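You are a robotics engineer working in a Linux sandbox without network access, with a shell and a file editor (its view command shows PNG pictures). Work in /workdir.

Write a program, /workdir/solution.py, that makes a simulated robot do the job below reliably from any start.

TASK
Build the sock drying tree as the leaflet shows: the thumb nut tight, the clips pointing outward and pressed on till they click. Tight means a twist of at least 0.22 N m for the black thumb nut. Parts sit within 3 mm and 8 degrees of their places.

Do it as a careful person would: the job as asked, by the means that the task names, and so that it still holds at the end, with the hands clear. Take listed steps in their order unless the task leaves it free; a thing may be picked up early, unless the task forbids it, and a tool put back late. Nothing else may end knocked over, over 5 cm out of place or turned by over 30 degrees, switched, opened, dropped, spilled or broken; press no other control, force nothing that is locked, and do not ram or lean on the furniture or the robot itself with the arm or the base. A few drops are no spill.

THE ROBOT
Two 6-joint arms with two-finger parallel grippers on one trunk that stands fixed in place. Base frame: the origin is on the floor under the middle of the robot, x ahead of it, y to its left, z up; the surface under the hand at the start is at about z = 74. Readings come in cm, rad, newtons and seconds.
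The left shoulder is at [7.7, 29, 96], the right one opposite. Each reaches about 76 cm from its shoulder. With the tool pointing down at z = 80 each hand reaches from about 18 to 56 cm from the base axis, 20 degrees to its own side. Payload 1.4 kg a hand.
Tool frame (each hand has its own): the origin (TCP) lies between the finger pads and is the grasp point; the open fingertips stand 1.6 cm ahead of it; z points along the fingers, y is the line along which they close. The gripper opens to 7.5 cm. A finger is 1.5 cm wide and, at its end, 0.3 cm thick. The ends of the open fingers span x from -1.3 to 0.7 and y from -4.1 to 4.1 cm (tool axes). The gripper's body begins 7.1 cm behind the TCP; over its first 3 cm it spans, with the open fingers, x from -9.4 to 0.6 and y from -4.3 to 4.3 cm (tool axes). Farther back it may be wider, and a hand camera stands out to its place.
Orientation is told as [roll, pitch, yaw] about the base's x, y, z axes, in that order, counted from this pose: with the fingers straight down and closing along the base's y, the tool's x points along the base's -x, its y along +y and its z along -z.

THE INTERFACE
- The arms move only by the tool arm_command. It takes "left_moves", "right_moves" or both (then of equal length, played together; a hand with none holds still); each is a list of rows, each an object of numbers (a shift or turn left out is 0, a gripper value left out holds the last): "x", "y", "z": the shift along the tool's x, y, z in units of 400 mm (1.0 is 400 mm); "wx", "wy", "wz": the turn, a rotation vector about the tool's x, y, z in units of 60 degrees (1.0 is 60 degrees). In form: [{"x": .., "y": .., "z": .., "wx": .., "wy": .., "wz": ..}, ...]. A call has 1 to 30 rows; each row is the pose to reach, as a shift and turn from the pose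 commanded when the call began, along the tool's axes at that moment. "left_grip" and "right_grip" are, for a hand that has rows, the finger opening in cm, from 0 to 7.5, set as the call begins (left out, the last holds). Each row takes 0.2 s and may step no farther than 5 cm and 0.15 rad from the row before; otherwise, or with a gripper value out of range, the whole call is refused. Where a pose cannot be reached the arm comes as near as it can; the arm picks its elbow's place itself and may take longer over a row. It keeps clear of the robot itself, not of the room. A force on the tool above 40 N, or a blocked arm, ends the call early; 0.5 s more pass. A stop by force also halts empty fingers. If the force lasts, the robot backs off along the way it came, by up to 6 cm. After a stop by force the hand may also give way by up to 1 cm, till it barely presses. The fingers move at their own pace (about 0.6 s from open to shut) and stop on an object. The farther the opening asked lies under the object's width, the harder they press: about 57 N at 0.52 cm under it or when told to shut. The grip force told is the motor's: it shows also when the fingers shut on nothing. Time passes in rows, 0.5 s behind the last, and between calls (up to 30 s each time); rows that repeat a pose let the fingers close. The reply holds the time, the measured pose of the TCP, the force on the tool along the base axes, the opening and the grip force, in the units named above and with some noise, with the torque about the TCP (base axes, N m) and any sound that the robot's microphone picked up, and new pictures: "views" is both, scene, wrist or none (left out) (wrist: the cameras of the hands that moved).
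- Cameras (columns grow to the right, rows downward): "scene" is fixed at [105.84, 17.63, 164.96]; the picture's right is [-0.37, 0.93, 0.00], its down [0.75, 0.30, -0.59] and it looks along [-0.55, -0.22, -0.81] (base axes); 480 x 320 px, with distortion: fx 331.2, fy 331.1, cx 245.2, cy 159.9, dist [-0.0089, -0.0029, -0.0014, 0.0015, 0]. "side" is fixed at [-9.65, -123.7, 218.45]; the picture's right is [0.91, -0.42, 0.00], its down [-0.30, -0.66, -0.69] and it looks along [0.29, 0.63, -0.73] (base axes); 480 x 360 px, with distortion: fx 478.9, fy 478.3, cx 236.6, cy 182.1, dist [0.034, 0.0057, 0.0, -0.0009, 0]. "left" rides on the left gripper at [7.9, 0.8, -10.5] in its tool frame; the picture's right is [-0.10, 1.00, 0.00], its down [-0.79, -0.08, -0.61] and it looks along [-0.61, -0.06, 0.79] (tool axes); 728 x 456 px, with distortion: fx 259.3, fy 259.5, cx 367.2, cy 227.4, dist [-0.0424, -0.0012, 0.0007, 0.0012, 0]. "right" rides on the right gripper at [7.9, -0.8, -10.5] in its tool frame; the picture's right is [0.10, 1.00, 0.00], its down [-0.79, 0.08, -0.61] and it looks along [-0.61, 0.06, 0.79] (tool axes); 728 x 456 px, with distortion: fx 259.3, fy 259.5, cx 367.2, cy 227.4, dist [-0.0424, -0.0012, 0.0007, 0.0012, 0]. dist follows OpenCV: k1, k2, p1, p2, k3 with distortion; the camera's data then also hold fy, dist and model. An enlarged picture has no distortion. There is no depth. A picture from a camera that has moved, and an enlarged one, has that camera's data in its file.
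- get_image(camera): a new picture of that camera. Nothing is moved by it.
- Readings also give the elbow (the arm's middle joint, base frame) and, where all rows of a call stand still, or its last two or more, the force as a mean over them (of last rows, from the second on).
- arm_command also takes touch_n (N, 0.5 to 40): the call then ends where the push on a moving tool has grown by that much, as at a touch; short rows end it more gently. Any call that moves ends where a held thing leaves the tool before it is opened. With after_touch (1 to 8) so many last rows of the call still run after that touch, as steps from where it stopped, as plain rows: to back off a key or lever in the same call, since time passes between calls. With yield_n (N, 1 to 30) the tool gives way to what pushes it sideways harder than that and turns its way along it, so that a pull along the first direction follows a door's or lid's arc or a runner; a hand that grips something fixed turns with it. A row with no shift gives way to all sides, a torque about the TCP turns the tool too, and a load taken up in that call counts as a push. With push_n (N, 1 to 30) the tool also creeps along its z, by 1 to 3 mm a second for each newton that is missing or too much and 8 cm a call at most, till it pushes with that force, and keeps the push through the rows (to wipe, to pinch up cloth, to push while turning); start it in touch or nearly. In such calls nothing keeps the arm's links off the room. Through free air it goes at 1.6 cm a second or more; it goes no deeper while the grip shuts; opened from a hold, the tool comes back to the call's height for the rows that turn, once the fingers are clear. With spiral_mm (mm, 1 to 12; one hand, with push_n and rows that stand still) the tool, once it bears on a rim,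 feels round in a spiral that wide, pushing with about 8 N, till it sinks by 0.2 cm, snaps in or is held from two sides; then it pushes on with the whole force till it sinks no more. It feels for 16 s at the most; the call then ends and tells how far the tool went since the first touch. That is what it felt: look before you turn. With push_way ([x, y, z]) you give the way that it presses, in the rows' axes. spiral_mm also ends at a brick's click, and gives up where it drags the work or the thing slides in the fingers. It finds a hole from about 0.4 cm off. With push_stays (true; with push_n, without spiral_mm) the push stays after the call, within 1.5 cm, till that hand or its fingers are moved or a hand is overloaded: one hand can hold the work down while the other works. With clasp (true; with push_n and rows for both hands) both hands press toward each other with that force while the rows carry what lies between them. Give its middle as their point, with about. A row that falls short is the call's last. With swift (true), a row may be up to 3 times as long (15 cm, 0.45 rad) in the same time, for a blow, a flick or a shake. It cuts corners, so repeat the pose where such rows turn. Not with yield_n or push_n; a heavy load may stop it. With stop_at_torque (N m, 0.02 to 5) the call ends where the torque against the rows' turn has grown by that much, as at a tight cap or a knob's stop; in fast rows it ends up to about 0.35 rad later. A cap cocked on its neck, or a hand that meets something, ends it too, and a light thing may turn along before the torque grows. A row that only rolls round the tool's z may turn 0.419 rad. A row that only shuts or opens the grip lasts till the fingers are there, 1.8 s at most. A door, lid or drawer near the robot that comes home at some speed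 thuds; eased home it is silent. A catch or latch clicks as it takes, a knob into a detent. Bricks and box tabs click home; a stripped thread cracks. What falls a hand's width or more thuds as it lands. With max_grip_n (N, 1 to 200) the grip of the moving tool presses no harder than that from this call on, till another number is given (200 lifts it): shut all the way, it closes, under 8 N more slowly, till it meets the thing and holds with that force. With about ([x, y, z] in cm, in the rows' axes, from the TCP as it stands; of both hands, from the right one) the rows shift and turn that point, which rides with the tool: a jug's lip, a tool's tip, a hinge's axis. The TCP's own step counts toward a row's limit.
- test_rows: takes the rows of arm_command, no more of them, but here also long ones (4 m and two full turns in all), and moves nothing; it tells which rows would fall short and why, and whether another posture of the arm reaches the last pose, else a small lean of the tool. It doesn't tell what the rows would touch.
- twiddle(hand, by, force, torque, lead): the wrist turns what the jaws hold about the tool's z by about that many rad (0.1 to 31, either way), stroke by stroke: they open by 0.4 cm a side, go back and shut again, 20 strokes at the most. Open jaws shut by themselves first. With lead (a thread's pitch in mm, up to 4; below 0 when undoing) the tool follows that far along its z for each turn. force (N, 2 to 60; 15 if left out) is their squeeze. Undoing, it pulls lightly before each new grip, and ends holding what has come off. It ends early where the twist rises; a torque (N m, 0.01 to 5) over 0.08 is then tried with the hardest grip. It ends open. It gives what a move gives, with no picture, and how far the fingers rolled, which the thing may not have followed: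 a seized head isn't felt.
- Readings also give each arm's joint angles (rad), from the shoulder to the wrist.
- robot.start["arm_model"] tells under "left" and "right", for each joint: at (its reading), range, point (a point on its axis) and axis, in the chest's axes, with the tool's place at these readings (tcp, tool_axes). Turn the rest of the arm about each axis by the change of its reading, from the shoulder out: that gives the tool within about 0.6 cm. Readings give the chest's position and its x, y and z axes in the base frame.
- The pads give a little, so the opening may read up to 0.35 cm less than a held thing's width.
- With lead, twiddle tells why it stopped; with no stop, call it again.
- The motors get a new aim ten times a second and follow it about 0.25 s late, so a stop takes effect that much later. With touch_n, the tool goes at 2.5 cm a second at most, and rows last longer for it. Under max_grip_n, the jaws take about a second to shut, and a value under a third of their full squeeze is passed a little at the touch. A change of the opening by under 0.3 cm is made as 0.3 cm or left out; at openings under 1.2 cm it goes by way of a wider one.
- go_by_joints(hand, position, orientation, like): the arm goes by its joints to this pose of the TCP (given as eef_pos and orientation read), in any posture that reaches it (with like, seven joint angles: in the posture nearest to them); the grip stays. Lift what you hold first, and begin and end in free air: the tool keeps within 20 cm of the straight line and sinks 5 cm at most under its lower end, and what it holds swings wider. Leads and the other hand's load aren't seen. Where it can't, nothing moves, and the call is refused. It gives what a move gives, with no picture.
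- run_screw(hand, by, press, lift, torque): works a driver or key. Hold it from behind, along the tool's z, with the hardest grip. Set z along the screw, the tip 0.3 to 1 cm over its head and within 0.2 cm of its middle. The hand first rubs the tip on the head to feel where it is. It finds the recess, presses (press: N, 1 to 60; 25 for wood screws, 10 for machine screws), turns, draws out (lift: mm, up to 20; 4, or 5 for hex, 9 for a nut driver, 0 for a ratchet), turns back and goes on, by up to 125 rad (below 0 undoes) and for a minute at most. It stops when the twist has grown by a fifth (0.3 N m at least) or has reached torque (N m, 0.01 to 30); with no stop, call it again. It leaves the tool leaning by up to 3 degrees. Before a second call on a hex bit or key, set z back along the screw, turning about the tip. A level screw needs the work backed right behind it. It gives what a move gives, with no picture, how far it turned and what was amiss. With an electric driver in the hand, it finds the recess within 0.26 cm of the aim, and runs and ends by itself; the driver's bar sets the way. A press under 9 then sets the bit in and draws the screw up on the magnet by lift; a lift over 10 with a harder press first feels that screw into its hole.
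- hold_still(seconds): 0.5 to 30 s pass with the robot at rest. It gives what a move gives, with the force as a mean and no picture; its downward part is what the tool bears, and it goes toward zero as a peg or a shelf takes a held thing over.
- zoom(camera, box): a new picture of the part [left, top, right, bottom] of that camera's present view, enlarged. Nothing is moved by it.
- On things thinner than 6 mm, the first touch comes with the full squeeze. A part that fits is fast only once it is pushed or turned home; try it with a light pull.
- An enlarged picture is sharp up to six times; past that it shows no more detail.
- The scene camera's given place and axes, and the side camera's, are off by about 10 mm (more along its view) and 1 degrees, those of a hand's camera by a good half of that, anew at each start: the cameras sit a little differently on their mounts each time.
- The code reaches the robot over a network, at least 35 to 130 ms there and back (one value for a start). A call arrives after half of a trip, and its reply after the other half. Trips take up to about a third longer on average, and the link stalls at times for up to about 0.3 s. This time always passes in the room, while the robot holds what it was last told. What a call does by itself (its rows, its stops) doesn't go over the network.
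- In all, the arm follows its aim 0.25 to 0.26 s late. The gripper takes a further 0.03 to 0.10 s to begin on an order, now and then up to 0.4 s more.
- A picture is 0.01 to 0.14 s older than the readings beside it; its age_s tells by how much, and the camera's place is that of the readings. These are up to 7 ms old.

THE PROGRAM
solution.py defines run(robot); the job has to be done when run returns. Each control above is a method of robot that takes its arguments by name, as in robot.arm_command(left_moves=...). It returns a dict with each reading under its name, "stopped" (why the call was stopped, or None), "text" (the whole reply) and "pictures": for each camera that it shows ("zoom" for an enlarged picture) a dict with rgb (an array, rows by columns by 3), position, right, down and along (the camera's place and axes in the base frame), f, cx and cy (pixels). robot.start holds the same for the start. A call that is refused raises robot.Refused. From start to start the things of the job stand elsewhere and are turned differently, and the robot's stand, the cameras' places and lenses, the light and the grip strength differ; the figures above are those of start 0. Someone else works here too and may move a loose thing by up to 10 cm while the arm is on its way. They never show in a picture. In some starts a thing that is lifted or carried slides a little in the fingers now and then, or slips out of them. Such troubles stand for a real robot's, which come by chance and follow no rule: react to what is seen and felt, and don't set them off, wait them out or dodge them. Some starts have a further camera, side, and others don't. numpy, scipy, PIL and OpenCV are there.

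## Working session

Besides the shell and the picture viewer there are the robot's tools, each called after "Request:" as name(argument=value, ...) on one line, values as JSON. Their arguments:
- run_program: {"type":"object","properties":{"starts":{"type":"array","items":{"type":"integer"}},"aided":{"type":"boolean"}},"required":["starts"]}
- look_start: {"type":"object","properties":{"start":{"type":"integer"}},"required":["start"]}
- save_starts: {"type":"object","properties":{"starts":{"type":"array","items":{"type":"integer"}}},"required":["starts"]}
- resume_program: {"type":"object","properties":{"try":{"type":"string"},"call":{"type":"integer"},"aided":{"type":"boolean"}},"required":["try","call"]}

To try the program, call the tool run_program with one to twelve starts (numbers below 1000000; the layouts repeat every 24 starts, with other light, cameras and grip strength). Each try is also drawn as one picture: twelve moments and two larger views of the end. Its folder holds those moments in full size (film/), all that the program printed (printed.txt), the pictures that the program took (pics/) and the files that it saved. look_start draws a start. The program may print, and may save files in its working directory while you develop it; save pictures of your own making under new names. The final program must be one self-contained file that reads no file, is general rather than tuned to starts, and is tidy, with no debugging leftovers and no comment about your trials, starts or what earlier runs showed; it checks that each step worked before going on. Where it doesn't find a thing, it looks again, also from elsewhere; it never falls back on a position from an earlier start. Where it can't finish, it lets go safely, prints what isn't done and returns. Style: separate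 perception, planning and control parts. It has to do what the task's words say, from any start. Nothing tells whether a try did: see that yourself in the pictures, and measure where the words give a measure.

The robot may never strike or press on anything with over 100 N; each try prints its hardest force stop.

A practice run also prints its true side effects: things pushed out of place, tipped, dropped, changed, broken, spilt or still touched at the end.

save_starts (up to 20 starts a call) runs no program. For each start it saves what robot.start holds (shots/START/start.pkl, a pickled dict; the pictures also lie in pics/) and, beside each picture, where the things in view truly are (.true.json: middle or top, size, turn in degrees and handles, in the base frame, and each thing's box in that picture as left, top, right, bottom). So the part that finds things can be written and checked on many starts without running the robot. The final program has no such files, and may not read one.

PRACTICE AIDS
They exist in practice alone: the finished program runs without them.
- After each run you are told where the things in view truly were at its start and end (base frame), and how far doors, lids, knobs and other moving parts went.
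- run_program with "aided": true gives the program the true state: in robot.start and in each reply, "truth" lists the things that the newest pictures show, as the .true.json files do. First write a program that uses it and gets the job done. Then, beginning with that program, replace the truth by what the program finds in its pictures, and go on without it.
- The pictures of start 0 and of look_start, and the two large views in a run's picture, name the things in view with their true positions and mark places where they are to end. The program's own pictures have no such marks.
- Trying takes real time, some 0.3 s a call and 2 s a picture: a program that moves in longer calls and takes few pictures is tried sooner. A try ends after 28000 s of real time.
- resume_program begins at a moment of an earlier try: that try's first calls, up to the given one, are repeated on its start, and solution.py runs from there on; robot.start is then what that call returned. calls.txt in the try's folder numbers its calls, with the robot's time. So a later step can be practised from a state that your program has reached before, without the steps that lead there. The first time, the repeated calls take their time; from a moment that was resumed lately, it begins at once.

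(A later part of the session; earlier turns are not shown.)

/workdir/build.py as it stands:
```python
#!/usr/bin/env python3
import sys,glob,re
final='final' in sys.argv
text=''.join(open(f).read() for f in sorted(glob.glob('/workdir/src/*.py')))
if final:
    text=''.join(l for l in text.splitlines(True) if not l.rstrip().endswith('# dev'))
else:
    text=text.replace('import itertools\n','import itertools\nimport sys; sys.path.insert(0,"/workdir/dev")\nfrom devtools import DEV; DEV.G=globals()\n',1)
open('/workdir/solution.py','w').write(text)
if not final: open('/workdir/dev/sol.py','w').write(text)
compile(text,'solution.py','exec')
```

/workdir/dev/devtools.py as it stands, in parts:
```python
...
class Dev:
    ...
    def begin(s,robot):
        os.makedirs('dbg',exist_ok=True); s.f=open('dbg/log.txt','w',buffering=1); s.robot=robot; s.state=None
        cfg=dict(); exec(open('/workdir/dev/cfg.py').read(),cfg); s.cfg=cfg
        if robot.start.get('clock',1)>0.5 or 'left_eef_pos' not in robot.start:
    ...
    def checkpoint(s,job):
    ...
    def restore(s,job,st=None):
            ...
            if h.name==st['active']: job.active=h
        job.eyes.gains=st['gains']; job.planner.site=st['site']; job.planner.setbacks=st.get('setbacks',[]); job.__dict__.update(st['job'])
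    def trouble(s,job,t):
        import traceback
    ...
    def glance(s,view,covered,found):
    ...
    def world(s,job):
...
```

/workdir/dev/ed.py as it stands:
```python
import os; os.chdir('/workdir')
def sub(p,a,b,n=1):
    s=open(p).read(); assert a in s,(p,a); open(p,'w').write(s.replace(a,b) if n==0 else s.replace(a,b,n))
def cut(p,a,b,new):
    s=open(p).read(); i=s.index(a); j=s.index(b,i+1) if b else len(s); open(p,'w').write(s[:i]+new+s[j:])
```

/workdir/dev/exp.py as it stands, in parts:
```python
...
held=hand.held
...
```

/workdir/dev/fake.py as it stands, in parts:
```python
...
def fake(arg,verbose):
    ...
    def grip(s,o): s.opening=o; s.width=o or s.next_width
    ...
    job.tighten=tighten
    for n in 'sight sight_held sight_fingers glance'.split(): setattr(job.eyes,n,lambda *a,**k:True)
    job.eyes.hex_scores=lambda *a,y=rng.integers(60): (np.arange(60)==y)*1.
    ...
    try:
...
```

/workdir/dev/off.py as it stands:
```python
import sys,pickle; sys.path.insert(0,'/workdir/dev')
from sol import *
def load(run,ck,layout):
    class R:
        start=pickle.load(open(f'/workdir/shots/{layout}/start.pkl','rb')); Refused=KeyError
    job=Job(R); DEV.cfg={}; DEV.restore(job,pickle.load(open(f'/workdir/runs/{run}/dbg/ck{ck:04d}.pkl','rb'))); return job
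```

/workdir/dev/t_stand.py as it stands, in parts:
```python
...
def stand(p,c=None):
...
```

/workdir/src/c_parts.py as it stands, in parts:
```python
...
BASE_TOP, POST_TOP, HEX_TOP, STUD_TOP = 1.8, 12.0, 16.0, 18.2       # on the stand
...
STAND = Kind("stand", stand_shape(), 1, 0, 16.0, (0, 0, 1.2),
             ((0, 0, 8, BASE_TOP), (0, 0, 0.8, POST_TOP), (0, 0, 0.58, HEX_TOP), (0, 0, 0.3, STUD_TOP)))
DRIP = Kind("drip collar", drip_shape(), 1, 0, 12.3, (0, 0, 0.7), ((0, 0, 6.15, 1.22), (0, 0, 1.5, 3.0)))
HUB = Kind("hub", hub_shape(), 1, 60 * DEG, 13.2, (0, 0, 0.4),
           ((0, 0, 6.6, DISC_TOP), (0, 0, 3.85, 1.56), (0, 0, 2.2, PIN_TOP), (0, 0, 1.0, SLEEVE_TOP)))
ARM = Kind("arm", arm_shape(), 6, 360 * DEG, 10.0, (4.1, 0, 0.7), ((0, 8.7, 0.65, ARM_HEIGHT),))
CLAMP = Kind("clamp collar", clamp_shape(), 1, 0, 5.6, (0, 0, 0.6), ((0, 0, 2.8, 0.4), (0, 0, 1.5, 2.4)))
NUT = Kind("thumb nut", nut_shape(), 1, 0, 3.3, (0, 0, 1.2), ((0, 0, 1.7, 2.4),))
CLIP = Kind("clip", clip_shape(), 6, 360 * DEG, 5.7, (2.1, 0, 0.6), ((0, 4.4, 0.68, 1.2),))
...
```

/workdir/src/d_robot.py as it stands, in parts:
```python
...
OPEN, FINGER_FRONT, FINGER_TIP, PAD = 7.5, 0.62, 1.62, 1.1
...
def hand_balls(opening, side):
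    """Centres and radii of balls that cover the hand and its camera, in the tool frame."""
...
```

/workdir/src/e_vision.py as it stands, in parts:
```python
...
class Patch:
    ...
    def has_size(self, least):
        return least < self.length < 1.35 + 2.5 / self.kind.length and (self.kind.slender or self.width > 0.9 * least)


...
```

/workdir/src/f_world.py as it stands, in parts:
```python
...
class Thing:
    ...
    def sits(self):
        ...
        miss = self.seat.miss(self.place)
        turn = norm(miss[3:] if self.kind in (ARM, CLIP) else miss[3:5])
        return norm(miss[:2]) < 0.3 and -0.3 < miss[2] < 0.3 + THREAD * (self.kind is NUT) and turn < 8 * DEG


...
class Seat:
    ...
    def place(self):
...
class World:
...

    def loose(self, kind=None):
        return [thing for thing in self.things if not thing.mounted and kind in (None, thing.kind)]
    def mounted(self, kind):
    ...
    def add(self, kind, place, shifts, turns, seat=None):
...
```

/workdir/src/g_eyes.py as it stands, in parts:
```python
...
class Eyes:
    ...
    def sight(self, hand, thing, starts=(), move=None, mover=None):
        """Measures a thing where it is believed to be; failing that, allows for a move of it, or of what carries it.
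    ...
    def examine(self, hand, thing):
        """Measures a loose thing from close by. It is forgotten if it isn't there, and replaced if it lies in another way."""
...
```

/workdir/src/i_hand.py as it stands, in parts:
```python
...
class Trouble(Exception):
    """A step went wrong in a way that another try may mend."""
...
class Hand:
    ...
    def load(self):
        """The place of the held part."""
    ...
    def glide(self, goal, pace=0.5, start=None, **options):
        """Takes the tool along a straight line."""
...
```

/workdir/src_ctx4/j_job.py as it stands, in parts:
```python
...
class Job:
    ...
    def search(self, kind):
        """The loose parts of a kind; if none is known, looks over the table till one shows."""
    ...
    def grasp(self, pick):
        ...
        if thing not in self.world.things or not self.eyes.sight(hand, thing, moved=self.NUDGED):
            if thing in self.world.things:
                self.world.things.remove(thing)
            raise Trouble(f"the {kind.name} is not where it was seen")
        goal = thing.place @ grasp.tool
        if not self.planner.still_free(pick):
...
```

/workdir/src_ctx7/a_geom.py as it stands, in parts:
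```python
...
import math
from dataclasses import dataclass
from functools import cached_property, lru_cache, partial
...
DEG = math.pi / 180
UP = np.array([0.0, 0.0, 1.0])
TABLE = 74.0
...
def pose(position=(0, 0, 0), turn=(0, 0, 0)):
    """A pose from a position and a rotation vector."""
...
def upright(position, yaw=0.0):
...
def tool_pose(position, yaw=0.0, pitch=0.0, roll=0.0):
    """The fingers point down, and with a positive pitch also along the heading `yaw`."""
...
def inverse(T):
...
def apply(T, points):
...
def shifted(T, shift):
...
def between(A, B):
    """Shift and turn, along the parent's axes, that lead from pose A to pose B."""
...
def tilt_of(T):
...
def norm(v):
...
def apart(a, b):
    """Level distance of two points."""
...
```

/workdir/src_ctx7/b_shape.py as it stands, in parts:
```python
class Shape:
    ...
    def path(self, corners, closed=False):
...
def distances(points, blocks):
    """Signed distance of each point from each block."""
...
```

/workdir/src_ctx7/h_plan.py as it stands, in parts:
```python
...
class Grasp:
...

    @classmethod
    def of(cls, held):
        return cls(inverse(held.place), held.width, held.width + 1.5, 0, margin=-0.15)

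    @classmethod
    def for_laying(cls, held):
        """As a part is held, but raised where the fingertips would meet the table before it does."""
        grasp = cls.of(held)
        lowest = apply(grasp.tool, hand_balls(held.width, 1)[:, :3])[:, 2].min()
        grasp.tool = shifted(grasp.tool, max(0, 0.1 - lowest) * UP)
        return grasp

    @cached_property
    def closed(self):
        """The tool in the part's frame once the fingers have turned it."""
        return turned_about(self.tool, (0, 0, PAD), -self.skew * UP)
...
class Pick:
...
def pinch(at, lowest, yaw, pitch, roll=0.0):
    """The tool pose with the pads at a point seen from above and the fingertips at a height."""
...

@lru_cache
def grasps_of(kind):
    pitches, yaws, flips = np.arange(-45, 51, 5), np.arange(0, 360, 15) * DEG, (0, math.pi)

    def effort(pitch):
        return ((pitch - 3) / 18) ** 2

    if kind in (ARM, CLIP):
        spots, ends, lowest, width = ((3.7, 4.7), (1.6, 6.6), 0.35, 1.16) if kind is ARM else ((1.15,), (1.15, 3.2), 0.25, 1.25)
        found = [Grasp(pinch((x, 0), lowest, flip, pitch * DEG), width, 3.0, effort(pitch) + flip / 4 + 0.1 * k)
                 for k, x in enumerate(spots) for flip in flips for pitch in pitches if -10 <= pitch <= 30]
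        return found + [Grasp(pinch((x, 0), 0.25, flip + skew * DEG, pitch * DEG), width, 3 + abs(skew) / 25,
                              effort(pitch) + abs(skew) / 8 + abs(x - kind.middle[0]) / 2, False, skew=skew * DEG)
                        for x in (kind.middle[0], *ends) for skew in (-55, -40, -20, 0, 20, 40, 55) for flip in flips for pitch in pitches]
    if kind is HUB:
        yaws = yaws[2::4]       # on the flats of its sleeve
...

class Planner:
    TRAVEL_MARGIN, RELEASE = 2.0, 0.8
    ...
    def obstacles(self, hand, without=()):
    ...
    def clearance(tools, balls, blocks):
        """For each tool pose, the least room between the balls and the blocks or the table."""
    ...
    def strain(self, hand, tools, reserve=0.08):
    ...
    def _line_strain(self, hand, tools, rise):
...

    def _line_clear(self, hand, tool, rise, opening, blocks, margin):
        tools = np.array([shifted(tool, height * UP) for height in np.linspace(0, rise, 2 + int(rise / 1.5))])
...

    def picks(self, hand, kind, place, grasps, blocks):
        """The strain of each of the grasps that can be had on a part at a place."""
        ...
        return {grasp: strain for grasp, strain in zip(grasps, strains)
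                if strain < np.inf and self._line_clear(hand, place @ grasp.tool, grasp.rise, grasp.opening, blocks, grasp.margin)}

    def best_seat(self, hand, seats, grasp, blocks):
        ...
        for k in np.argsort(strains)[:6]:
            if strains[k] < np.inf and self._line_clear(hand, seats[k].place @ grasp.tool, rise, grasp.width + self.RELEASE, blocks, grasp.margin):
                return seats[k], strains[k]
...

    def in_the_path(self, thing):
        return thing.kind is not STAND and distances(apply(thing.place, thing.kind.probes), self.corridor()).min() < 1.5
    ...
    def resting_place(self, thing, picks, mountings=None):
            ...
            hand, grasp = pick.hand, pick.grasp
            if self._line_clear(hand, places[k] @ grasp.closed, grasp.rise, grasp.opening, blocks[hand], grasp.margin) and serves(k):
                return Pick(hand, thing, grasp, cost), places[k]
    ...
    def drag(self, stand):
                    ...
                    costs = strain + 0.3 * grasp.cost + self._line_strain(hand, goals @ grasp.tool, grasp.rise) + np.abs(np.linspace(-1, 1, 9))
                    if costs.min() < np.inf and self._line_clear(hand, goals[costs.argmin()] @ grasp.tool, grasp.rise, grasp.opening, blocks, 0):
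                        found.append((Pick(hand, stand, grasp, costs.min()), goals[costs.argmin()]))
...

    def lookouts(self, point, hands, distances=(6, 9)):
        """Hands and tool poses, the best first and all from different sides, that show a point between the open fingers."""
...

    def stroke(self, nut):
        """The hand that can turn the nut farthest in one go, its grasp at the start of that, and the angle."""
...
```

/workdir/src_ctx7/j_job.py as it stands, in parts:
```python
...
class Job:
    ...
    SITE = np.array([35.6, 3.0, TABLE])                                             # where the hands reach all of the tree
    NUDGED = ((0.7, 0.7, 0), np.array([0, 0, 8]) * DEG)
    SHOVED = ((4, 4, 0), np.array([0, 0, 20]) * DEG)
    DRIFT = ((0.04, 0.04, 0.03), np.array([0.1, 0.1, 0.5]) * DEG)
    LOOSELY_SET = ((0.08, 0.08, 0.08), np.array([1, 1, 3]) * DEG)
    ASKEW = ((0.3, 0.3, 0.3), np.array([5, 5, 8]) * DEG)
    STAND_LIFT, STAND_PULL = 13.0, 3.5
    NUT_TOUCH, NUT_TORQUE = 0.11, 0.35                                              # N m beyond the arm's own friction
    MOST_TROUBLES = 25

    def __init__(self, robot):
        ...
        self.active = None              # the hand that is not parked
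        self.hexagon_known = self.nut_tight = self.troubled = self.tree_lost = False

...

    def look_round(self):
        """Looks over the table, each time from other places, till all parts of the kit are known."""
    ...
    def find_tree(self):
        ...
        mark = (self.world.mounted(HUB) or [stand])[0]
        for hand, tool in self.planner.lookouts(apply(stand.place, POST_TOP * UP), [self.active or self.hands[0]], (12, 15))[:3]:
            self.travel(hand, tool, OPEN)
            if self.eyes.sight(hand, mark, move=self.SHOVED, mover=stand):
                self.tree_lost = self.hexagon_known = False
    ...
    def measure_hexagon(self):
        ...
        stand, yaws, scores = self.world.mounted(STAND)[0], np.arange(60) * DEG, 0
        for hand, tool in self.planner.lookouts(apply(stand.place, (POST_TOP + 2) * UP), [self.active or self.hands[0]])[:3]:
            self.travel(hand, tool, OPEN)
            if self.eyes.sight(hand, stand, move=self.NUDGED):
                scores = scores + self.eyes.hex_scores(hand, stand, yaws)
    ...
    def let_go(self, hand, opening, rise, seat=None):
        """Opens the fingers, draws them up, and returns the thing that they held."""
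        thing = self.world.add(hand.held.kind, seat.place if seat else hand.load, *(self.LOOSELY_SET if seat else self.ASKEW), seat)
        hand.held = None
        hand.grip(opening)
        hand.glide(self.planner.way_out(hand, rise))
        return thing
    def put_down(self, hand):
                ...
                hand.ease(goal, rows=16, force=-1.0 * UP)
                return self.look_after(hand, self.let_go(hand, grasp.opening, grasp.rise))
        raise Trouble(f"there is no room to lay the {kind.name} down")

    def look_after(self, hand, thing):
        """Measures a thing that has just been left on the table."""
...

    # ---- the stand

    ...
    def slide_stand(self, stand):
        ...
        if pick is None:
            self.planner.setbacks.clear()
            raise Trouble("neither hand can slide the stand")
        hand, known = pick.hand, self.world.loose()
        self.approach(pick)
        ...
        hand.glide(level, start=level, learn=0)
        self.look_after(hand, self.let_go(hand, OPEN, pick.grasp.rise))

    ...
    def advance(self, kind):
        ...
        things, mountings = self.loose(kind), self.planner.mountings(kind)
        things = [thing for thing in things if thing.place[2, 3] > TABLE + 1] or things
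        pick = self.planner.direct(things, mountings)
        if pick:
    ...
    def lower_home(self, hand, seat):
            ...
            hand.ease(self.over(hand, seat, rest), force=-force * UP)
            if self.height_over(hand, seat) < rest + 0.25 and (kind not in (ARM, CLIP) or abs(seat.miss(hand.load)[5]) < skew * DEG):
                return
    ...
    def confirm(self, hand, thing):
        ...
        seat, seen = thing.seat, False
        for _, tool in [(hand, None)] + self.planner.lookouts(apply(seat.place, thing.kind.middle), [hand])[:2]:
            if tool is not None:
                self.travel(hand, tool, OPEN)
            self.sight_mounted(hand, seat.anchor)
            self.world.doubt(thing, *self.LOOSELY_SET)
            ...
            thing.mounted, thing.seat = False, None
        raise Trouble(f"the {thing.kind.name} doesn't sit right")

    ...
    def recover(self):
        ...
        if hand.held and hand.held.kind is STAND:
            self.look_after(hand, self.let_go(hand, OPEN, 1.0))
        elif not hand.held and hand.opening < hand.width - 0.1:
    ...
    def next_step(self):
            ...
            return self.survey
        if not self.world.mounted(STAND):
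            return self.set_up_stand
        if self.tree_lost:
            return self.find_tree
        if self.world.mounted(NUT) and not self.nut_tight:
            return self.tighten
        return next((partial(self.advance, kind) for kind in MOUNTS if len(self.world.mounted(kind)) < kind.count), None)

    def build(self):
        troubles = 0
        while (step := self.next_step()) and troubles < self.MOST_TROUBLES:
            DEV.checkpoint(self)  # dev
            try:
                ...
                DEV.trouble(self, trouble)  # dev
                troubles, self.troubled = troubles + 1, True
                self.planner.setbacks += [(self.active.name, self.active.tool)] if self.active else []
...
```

```bash
cd /workdir && cat > /tmp/e.py <<'E'
import sys; sys.path.insert(0,'/workdir/dev')
from ed import *
p='src/h_plan.py'
sub('src/a_geom.py','from dataclasses import dataclass','from dataclasses import dataclass, replace')
cut(p,'''    @classmethod
    def for_laying''','    @cached_property','''    @classmethod
    def for_laying(cls, held):
        """Sets a held part down as nearly upright as the hand can above the table; given in the frame of its resting place."""
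        kind, balls, found = held.kind, hand_balls(held.width, 1), []
        leans = [(pitch, 0) for pitch in range(-40, 51, 5)] + list(itertools.product((-15, 0, 15), (-62, -40, -20, 20, 40, 62)))
        for tool in [inverse(held.place)] + [tool_pose((0, 0, 0), 0, pitch * DEG, roll * DEG) for pitch, roll in leans]:
            part = tool @ held.place
            lowest = apply(part, np.vstack(kind.shape.corners))[:, 2].min()
            floor = min(lowest, (apply(tool, balls[:, :3])[:, 2] - balls[:, 3]).min() - 0.1)
            rest = upright((*apply(part, kind.middle)[:2], floor), math.atan2(*part[1::-1, 0])) @ pose((-kind.middle[0], 0, 0))
            found.append(cls(inverse(rest) @ tool, held.width, min(OPEN, held.width + 1.5 - 0.8 * abs(tool[2, 1])),
                             tilt_of(part) / DEG + 30 * (lowest - floor), margin=-0.15))
        return min(found, key=lambda grasp: grasp.cost)

''')
sub(p,'''    if kind in (ARM, CLIP):
        spots''','''    if kind.slender:
        spots''')
cut(p,'''        return found + [Grasp(pinch((x, 0), 0.25''','    if kind is HUB','''        return found + [Grasp(pinch((x, 0), 0.25 if abs(skew) < 50 else 0.45, flip + skew * DEG, pitch * DEG), width, 3 + (skew / 32.5) ** 2,
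                              effort(pitch) + abs(skew) / 8 + 6 * (abs(skew) > 60) + abs(x - kind.middle[0]) / 2, False, skew=skew * DEG)
                        for x in (kind.middle[0], *ends) for skew in (-68, -55, -40, -20, 0, 20, 40, 55, 68) for flip in flips for pitch in pitches]
''')
sub(p,'''class Planner:''','''@lru_cache
def toppled_grasps(kind):
    """Grasps on a part that lies on its side or back. Those from which it can be laid down more upright cost less."""
    if kind.slender:
        middle = np.array([kind.middle[0], 0, kind.height / 2])
        return [Grasp(pose(middle, (roll * DEG, 0, 0)) @ pinch((share * kind.length, 0), -0.1, flip, pitch * DEG), 1.25, 3.0,
                      abs(pitch) / 8 + 3 * abs(share), False)
                for roll in (90, 180, 270) for share in (-0.2, 0, 0.2) for flip in (0, math.pi) for pitch in range(-30, 41, 10)]
    height, width = {NUT: (1.2, 3.35), CLAMP: (0.2, 5.6)}.get(kind, (0, 0))
    return [Grasp(tool_pose(height * UP, yaw * DEG, pitch * DEG) @ pose((0, 0, -PAD)), width, min(OPEN, width + 2.2), abs(pitch) / 5, False)
            for yaw in range(0, 360, 15) for pitch in range(-175, 181, 5) if width]


class Planner:''')
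cut(p,'    def _line_clear(','    def picks(','''    def _line_room(self, hand, tool, rise, opening, blocks):
        tools = np.array([shifted(tool, height * UP) for height in np.linspace(0, rise, 2 + int(rise / 1.5))])
        return self.clearance(tools, self.balls(hand, opening), blocks).min()

    def still_free(self, pick):
        hand, grasp, tool = pick.hand, pick.grasp, pick.thing.place @ pick.grasp.tool
        room = self._line_room(hand, tool, grasp.rise, grasp.opening, self.obstacles(hand, [pick.thing]))
        return self.strain(hand, tool, 0.03) < np.inf and room > grasp.margin - 0.3

    def has_room(self, hand, tool):
        """Whether the open hand can go to this pose."""
        return self.strain(hand, tool) < np.inf and self._line_room(hand, tool, 0, OPEN, self.obstacles(hand)) > self.TRAVEL_MARGIN

''')
sub(p,"self._line_clear(hand, place @ grasp.tool, grasp.rise, grasp.opening, blocks, grasp.margin)","self._line_room(hand, place @ grasp.tool, grasp.rise, grasp.opening, blocks) > grasp.margin")
sub(p,"self._line_clear(hand, seats[k].place @ grasp.tool, rise, grasp.width + self.RELEASE, blocks, grasp.margin)","self._line_room(hand, seats[k].place @ grasp.tool, rise, grasp.width + self.RELEASE, blocks) > grasp.margin")
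sub(p,"self._line_clear(hand, places[k] @ grasp.closed, grasp.rise, grasp.opening, blocks[hand], grasp.margin)","self._line_room(hand, places[k] @ grasp.closed, grasp.rise, grasp.opening, blocks[hand]) > grasp.margin")
sub(p,"self._line_clear(hand, goals[costs.argmin()] @ grasp.tool, grasp.rise, grasp.opening, blocks, 0)","self._line_room(hand, goals[costs.argmin()] @ grasp.tool, grasp.rise, grasp.opening, blocks) > 0")
sub(p,'''    def in_the_path(''','''    def rescue(self, thing):
        """The least bad way to take a part that lies askew or hemmed in; the fingers may brush its neighbours."""
        grasps, found = grasps_of(thing.kind) if tilt_of(thing.place) < 45 * DEG else toppled_grasps(thing.kind), []
        for hand, grasp in itertools.product(self.hands, grasps):
            tool = thing.place @ grasp.tool
            if tool[2, 2] < -0.55 and (strain := self._line_strain(hand, tool, grasp.rise)) < np.inf:
                found.append(Pick(hand, thing, grasp, strain + grasp.cost + 5 * abs(tool[2, 1]) + 5 * (1 + tool[2, 2])))
        blocks, best = {hand: self.obstacles(hand, [thing]) for hand in self.hands}, None
        for pick, narrower in itertools.product(found, (0, 0.8)):
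            hand, grasp = pick.hand, replace(pick.grasp, opening=pick.grasp.opening - narrower * (not pick.grasp.skew))
            room = min(grasp.margin, self._line_room(hand, thing.place @ grasp.tool, grasp.rise, grasp.opening, blocks[hand]))
            cost = pick.cost + 3 * narrower - 15 * room
            if room > -0.7 and (best is None or cost < best.cost):
                best = Pick(hand, thing, replace(grasp, margin=room), cost)
        return best

    def in_the_path(''')
sub(p,"def lookouts(self, point, hands, distances=(6, 9)):","def lookouts(self, point, hands, distances):")
p='src/f_world.py'
sub(p,"self.kind in (ARM, CLIP)","self.kind.slender")
p='src/j_job.py'
cut(p,'    NUDGED = ','    STAND_LIFT','')
for a,b in (('NUDGED','NUDGED'),('SHOVED','SHOVED'),('DRIFT','DRIFTED'),('LOOSELY_SET','SETTLED'),('ASKEW','COCKED')): sub(p,'self.'+a,b,0)
sub(p,"MOST_TROUBLES = 25","MOST_TROUBLES, MOST_STEPS = 25, 120")
sub(p,'''        self.hexagon_known = self.nut''','''        self.lost_near = None           # where a part has last gone missing
        self.hexagon_known = self.nut''')
cut(p,'    def look_round(','    def loose(','''    def look_at(self, point, count, distances=(6, 9), hands=None):
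        """Takes a hand to one lookout on a point after another, and yields it at each."""
        for hand, tool in self.planner.lookouts(point, hands or [self.active or self.hands[0]], distances)[:count]:
            self.travel(hand, tool, OPEN)
            yield hand

    def look_round(self):
        """Looks where a part has gone missing and then over the table, each time from other places, till all are known."""
        if self.lost_near is not None and self.world.missing:
            point, self.lost_near = self.planner.ground_under(self.lost_near), None
            for hand in self.look_at(point, 3, (11, 15), self.hands):
                self.eyes.search(hand)
                if not self.world.missing:
                    return
        for hand, station in itertools.product(sorted(self.hands, key=lambda each: each is not self.active), self.SURVEY):
            tool = self.station(hand, *(station + self.planner.random.uniform(-1, 1, 5) * (8, 3, 1.5, 15, 5)))
            if self.world.missing and self.planner.has_room(hand, tool):
                self.travel(hand, tool, OPEN)
                self.eyes.search(hand)

''')
sub(p,'''        for hand, tool in self.planner.lookouts(apply(stand.place, POST_TOP * UP), [self.active or self.hands[0]], (12, 15))[:3]:
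            self.travel(hand, tool, OPEN)
''','''        for hand in self.look_at(apply(stand.place, POST_TOP * UP), 3, (12, 15)):
''')
sub(p,'''        for hand, tool in self.planner.lookouts(apply(stand.place, (POST_TOP + 2) * UP), [self.active or self.hands[0]])[:3]:
            self.travel(hand, tool, OPEN)
''','''        for hand in self.look_at(apply(stand.place, (POST_TOP + 2) * UP), 3):
''')
sub(p,'''        if thing in self.world.things and not self.eyes.sight(hand, thing, move=NUDGED):
            self.world.things.remove(thing)
            self.eyes.glance(hand)
        if thing not in self.world.things:
            raise Trouble(f"the {kind.name} is not where it was seen")''','''        if thing in self.world.things:
            self.eyes.examine(hand, thing)
        if thing not in self.world.things:
            raise Trouble(f"the {kind.name} is not as it was seen", thing.middle)''')
sub(p,'''        """Opens the fingers, draws them up, and returns the thing that they held."""
        thing = self.world.add(hand.held.kind, seat.place if seat else hand.load, *(SETTLED if seat else COCKED), seat)
        hand.held = None
        hand.grip(opening)
''','''        """Opens the fingers, draws them out and up, and returns the thing that they leave on a seat or on the table."""
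        kind = hand.held.kind
        rest = upright((*apply(hand.load, kind.middle)[:2], TABLE), math.atan2(*hand.load[1::-1, 0])) @ pose((-kind.middle[0], 0, 0))
        thing, hand.held = self.world.add(kind, seat.place, *SETTLED, seat) if seat else self.world.add(kind, rest, *LAID), None
        hand.grip(opening)
        if abs(hand.tool[2, 1]) > 0.3:
            hand.glide(hand.tool @ pose((0, 0, -2.5)), pace=0.3, learn=0)
''')
sub(p,"return self.look_after(hand, self.let_go(hand, grasp.opening, grasp.rise))","return self.leave(hand, grasp.opening, grasp.rise)")
cut(p,'    def look_after(','    # ---- the stand','''    def leave(self, hand, opening, rise):
        """Lets go of a thing on the table, and measures how it has come to lie."""
        thing = self.let_go(hand, opening, rise)
        self.eyes.examine(hand, thing)
        if thing not in self.world.things:
            self.lost_near = thing.middle
            self.look_round()

    def rescue(self, thing):
        """Takes a part that lies askew, hemmed in or at the limit of reach, and lays it in a free place."""
        for hand in self.look_at(thing.middle, 2, (5, 8, 12), self.hands):
            self.eyes.examine(hand, thing)
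            if thing not in self.world.things:
                raise Trouble(f"the {thing.kind.name} is not as it was seen", thing.middle)
        pick = self.planner.rescue(thing)
        if pick is None:
            self.planner.setbacks.clear()
            raise Trouble(f"neither hand can take the {thing.kind.name}")
        self.take(pick)
        self.put_down(pick.hand)

''')
sub(p,"self.look_after(hand, self.let_go(hand, OPEN, pick.grasp.rise))","self.leave(hand, OPEN, pick.grasp.rise)")
sub(p,"self.look_after(hand, self.let_go(hand, OPEN, 1.0))","self.leave(hand, OPEN, 1.0)")
sub(p,"        things = [thing for thing in things if thing.place[2, 3] > TABLE + 1] or things\n","")
sub(p,'''            self.planner.setbacks.clear()
            raise Trouble(f"no hand can bring the {kind.name} to its place")
''','''            return self.rescue(things[self.planner.random.integers(len(things))])
''')
sub(p,"(kind not in (ARM, CLIP) or","(not kind.slender or")
sub(p,'''        for _, tool in [(hand, None)] + self.planner.lookouts(apply(seat.place, thing.kind.middle), [hand])[:2]:
            if tool is not None:
                self.travel(hand, tool, OPEN)
''','''        for _ in itertools.chain([hand], self.look_at(apply(seat.place, thing.kind.middle), 2)):
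''')
sub(p,'''raise Trouble(f"the {thing.kind.name} doesn't sit right")''','''raise Trouble(f"the {thing.kind.name} doesn't sit right", thing.middle)''')
sub(p,'''        if not self.world.mounted(STAND):
            return self.set_up_stand
        if self.tree_lost:
            return self.find_tree
''','''        if self.tree_lost:
            return self.find_tree
        if askew := [thing for thing in self.world.things if thing.askew]:
            return partial(self.rescue, max(askew, key=lambda thing: thing.middle[2]))
        if not self.world.mounted(STAND):
            return self.set_up_stand
''')
sub(p,'''        while (step := self.next_step()) and troubles < self.MOST_TROUBLES:
''','''        for _ in range(self.MOST_STEPS):
            step = self.next_step()
            if step is None or troubles >= self.MOST_TROUBLES:
                break
''')
sub(p,"troubles, self.troubled = troubles + 1, True","troubles, self.troubled, self.lost_near = troubles + 1, True, trouble.lost_near")
sub('src/h_plan.py','''    def stroke(self''','''    def ground_under(self, point):
        """Where something that falls from this point would land first: in the tree or on the table."""
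        hubs = [hub for hub in self.world.mounted(HUB) if apart(hub.middle, point) < 10 and point[2] > hub.middle[2] - 2]
        return np.array([*point[:2], hubs[0].middle[2] + 2 if hubs else TABLE])

    def stroke(self''')
sub('dev/fake.py',"for n in 'sight sight_held sight_fingers glance'","for n in 'sight sight_held sight_fingers glance examine search'")
sub('dev/devtools.py',"job.__dict__.update(st['job'])","job.__dict__.update(st['job'])\n        if hasattr(job,'after_restore'): job.after_restore()")
E
python3 /tmp/e.py && ./build.py && python3 dev/fake.py -v runs/028_start22/dbg/ck0456.pkl | head -8; python3 dev/fake.py -v runs/028_start16/dbg/ck0993.pkl; sed -n '/def put_down/,/def leave/p' src/j_job.py
```

```text
## grasp arm left [73.43 29.79 74.7 ] cost 23.16559906683148 pitch 50.0 skew -68.0
## put down arm [60.  30.  74.7] 0.0
## grasp arm left [60.01 30.   74.7 ] cost 2.276340073880058 pitch 19.99999999999997 skew 0.0
## mount arm left [35.1  -5.28 86.61] -108.10869679229012 strain 0.24749781434095586
## grasp clamp collar left [54.92 42.28 74.61] cost 1.3191775322648307 pitch 15.0 skew 0.0
## mount clamp collar left [35.7  -3.49 88.  ] -63.10927718164524 strain 0.21909263181807428
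## grasp thumb nut right [ 63.81 -26.86  75.15] cost 3.4930186946137822 pitch 25.0 skew 0.0
## put down thumb nut [ 54.  -36.   75.2] 0.0
## put down clip [ 39.  -45.   74.6] -40.00000000000002
## grasp clip right [ 38.98 -45.    74.6 ] cost 1.8148094605874752 pitch 19.99999999999997 skew 0.0
## mount clip right [41.67  5.25 87.31] 56.11074244507076 strain 0.008545512021050475
The sock drying tree is built.
runs/028_start16/dbg/ck0993.pkl mounted 17 picks 1 staged ['clip'] maxcost 1.8 cpu 0 []
    def put_down(self, hand):
        """Lays the held part on the table, if possible where it can be taken for mounting."""
        kind = hand.held.kind
        for _ in range(3):
            grasp, ghost = Grasp.for_laying(hand.held), Thing(kind, hand.load, None)
            picks = [Pick(hand, ghost, grasp, 0)]
            place = self.planner.resting_place(ghost, picks, self.planner.mountings(kind))[1]
            place = self.planner.resting_place(ghost, picks)[1] if place is None else place
            if place is None:
                break
            DEV.log("put down", kind.name, apply(place, kind.middle), yaw_of(place) / DEG)  # dev
            self.travel(hand, shifted(place @ grasp.tool, grasp.rise * UP))
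            self.eyes.glance(hand)
            self.eyes.sight_held(hand)
            goal = place @ Grasp.for_laying(hand.held).tool
            if distances(apply(place, kind.probes), self.planner.obstacles(hand)).min() > 1.5:
                hand.glide(shifted(goal, 0.8 * UP))
                hand.ease(goal, rows=16, force=-1.0 * UP)
                return self.leave(hand, grasp.opening, grasp.rise)
        raise Trouble(f"there is no room to lay the {kind.name} down")

    def leave(self, hand, opening, rise):
```

```bash
cd /workdir && python3 - <<'E'
import sys; sys.path.insert(0,'/workdir/dev')
from ed import *
p='src/j_job.py'
sub(p,'''            if distances(apply(place, kind.probes), self.planner.obstacles(hand)).min() > 1.5:''','''            if norm(between(hand.tool, goal)[3:]) < 20 * DEG and distances(apply(place, kind.probes), self.planner.obstacles(hand)).min() > 1.5:''')
E
./build.py; python3 dev/ev.py 028_start13; python3 dev/ev.py 028_start19; ls runs/028_start13/dbg | grep ck | tr '\n' ' '; cat > dev/scen_lib.py <<'E'
P=job.planner; W=job.world
def settle_down():
    for _ in range(12):
        step=job.next_step()
        if not(step==job.recover or getattr(step,'func',None)==job.rescue): break
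        DEV.checkpoint(job)
        try: step()
        except Trouble as t: DEV.trouble(job,t); job.troubled,job.lost_near=True,t.lost_near
    DEV.log('SETTLED missing',[k.name for k in W.missing],'askew',[t.kind.name for t in W.things if t.askew])
def drop(label,kind,middles,turn=(0,0,0),yaws=range(0,360,20)):
    """middles(thing) -> list of points for the part's middle"""
    DEV.log('SCENARIO',label); best=None
    for t in W.loose(kind):
        for h in job.hands:
            G=[g for g in grasps_of(kind) if not g.skew][::1 if kind.slender else 2]
            pk=P.picks(h,kind,t.place,G,P.obstacles(h,[t]))
            ms=middles(t)
            if not ms: continue
            places=np.array([upright(m,y*DEG)@pose(turn=np.array(turn)*DEG)@pose(-np.array(kind.middle)) for m in ms for y in yaws])
            for g in sorted(pk,key=lambda g:pk[g]+g.cost)[:8 if kind.slender else 200]:
                c=P.strain(h,places@g.tool)+pk[g]+g.cost
                for k in np.argsort(c)[:5]:
                    if c[k]<np.inf and (best is None or c[k]<best[0]) and P._line_room(h,places[k]@g.tool,1,min(7.5,g.width+2),P.obstacles(h,[t]))>0.5: best=(c[k],Pick(h,t,g,0),places[k])
    if not best: DEV.log('SKIPPED'); return
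    _,pick,place=best; h=pick.hand
    try:
        job.take(pick); job.travel(h,place@pick.grasp.tool)
        job.lost_near=apply(h.load,kind.middle); DEV.log('DROP at',job.lost_near); w=h.held.width; h.held=None; h.grip(min(7.5,w+2))
        if abs(h.tool[2,1])>.3: h.glide(h.tool@pose((0,0,-4)),pace=4,learn=0)
    except Trouble as t: DEV.trouble(job,t); job.lost_near=t.lost_near
    job.troubled=True; settle_down()
def over(kind,dz,off=(0,0,0)): return lambda t:[apply(o.place,np.add(o.kind.middle,off))+dz*UP for o in W.things if o.kind is kind and o is not t]
def free(kind,dz):
    def f(t):
        pl,room=P.free_places(DRIP,[t]); return [p[:3,3]+dz*UP for p in pl[::18][::3]]
    return f
E
cat > dev/scen1.py <<'E'
exec(open('/workdir/dev/scen_lib.py').read())
def build():
    drop('arm on arm',ARM,over(ARM,6,(1,1,0)))
    drop('arm rolled',ARM,free(ARM,4),(70,0,0))
    drop('clip rolled',CLIP,free(CLIP,4),(70,0,0))
    drop('clip on clip',CLIP,over(CLIP,8,(0,.5,0)))
    drop('nut on side',NUT,free(NUT,4),(0,75,0))
    drop('clamp on arm',CLAMP,over(ARM,8,(0,1.5,0)))
    drop('arm on hub',ARM,over(HUB,6,(3,2,0)))
    drop('clip on hub',CLIP,over(HUB,5,(-3,3,0)))
    DEV.world(job)
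job.build=build
E
python3 - <<'E'
import sys; sys.path.insert(0,'/workdir/dev')
from off import *
import glob
for f in sorted(glob.glob('/workdir/runs/028_start13/dbg/ck*')):
    st=pickle.load(open(f,'rb')); print(f[-8:-4],sum(t['mounted'] for t in st['things']),end='; ')
E
```

```text
028_start13 [clip] [clip] [arm] [drip] | 193:drip | 245:hub | 283:arm | 312:arm | 341:arm | 369:arm | 396:arm [arm] | 445:arm | 475:clamp [thumb] | 530:thumb | 789:clip snap14 | 827:clip snap16 | 864:clip snap12 | 897:clip snap16 | 936:clip snap12 [clip] | 998:clip s1 snap14
028_start19 [arm] [arm] [arm] <162 arm is not where it was seen > [arm] [drip] | 225:drip | 280:hub | 316:arm | 344:arm | 381:arm | 407:arm | 438:arm [arm] | 489:arm [clamp] | 541:clamp | 581:thumb | 830:clip snap18 | 869:clip s1 snap16 | 912:clip snap18 | 949:clip snap14 <985 clip is not where it was seen > | 994:clip snap14 [clip] | 1051:clip snap18
ck0000.pkl ck0095.pkl ck0113.pkl ck0134.pkl ck0153.pkl ck0167.pkl ck0184.pkl ck0227.pkl ck0273.pkl ck0302.pkl ck0331.pkl ck0359.pkl ck0387.pkl ck0414.pkl ck0433.pkl ck0466.pkl ck0501.pkl ck0520.pkl ck0553.pkl ck0780.pkl ck0817.pkl ck0854.pkl ck0889.pkl ck0927.pkl ck0967.pkl ck0987.pkl 0000 0; 0095 0; 0113 0; 0134 0; 0153 0; 0167 1; 0184 1; 0227 2; 0273 3; 0302 4; 0331 5; 0359 6; 0387 7; 0414 8; 0433 8; 0466 9; 0501 10; 0520 10; 0553 11; 0780 11; 0817 12; 0854 13; 0889 14; 0927 15; 0967 16; 0987 16; 
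```

```bash
cd /workdir && cp runs/028_start13/dbg/ck0331.pkl dev/resume.pkl && cat > dev/cfg.py <<'E'
RESUME='/workdir/dev/resume.pkl'
STOP=None
TROUBLES=30
EXTRA='/workdir/dev/scen1.py'
E
```

```text
(no output)
```

Request:
resume_program(try="028_start13", call=331)

```text
start 13: the program ran to its end; ended at 3218 s after 1375 calls; force stops 0; side effects: none; picture: runs/029_start13/film.png
truly, at the start (base frame, cm): drying tree stand middle [50.0, -2.0, 83.1], turned -90.0 degrees; drip collar middle [65.9, -45.7, 75.5], turned 76.0 degrees; yellow hub middle [42.5, 49.4, 76.1], turned 105.0 degrees; green arm middle [39.1, 28.1, 74.7], turned 111.0 degrees; green arm middle [39.4, 4.6, 74.7], turned 89.0 degrees; green arm middle [38.8, 19.3, 74.7], turned 19.0 degrees; green arm middle [56.6, 33.0, 74.7], turned 164.0 degrees; green arm middle [56.8, 14.2, 74.7], turned 164.0 degrees; green arm middle [72.7, 30.9, 74.7], turned 172.0 degrees; blue clamp collar middle [46.5, 11.3, 75.2], turned 106.0 degrees; orange sock clip middle [48.5, -42.3, 74.6], turned -73.0 degrees; orange sock clip middle [50.3, -27.6, 74.6], turned 171.0 degrees; orange sock clip middle [62.2, -14.7, 74.6], turned 28.0 degrees; orange sock clip middle [33.4, -3.8, 74.6], turned -142.0 degrees; orange sock clip middle [40.7, -18.7, 74.6], turned 9.0 degrees; orange sock clip middle [53.5, -19.3, 74.6], turned 73.0 degrees
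truly, at the end (base frame, cm): drying tree stand middle [36.5, -3.7, 83.1], turned -108.0 degrees; drip collar middle [36.5, -3.7, 77.3], turned 129.0 degrees; yellow hub middle [36.4, -3.7, 88.1], turned 69.0 degrees; green arm middle [52.7, 43.3, 74.7], turned -136.0 degrees; green arm middle [42.6, -2.7, 87.3], turned 10.0 degrees; green arm middle [34.2, -9.4, 87.3], turned -111.0 degrees; green arm middle [40.2, 45.4, 74.7], turned 180.0 degrees; green arm middle [60.0, -33.1, 74.7], turned -81.0 degrees; green arm middle [72.7, 30.9, 74.7], turned 172.0 degrees; blue clamp collar middle [40.4, 40.3, 75.2], turned 166.0 degrees; orange sock clip middle [48.5, -42.3, 74.6], turned -73.0 degrees; orange sock clip middle [41.6, -52.4, 74.6], turned -174.0 degrees; orange sock clip middle [62.2, -14.7, 74.6], turned 28.0 degrees; orange sock clip middle [48.8, 23.5, 74.6], turned 2.0 degrees; orange sock clip middle [48.2, -36.8, 74.6], turned 3.0 degrees; orange sock clip middle [53.5, -19.3, 74.6], turned 73.0 degrees
```

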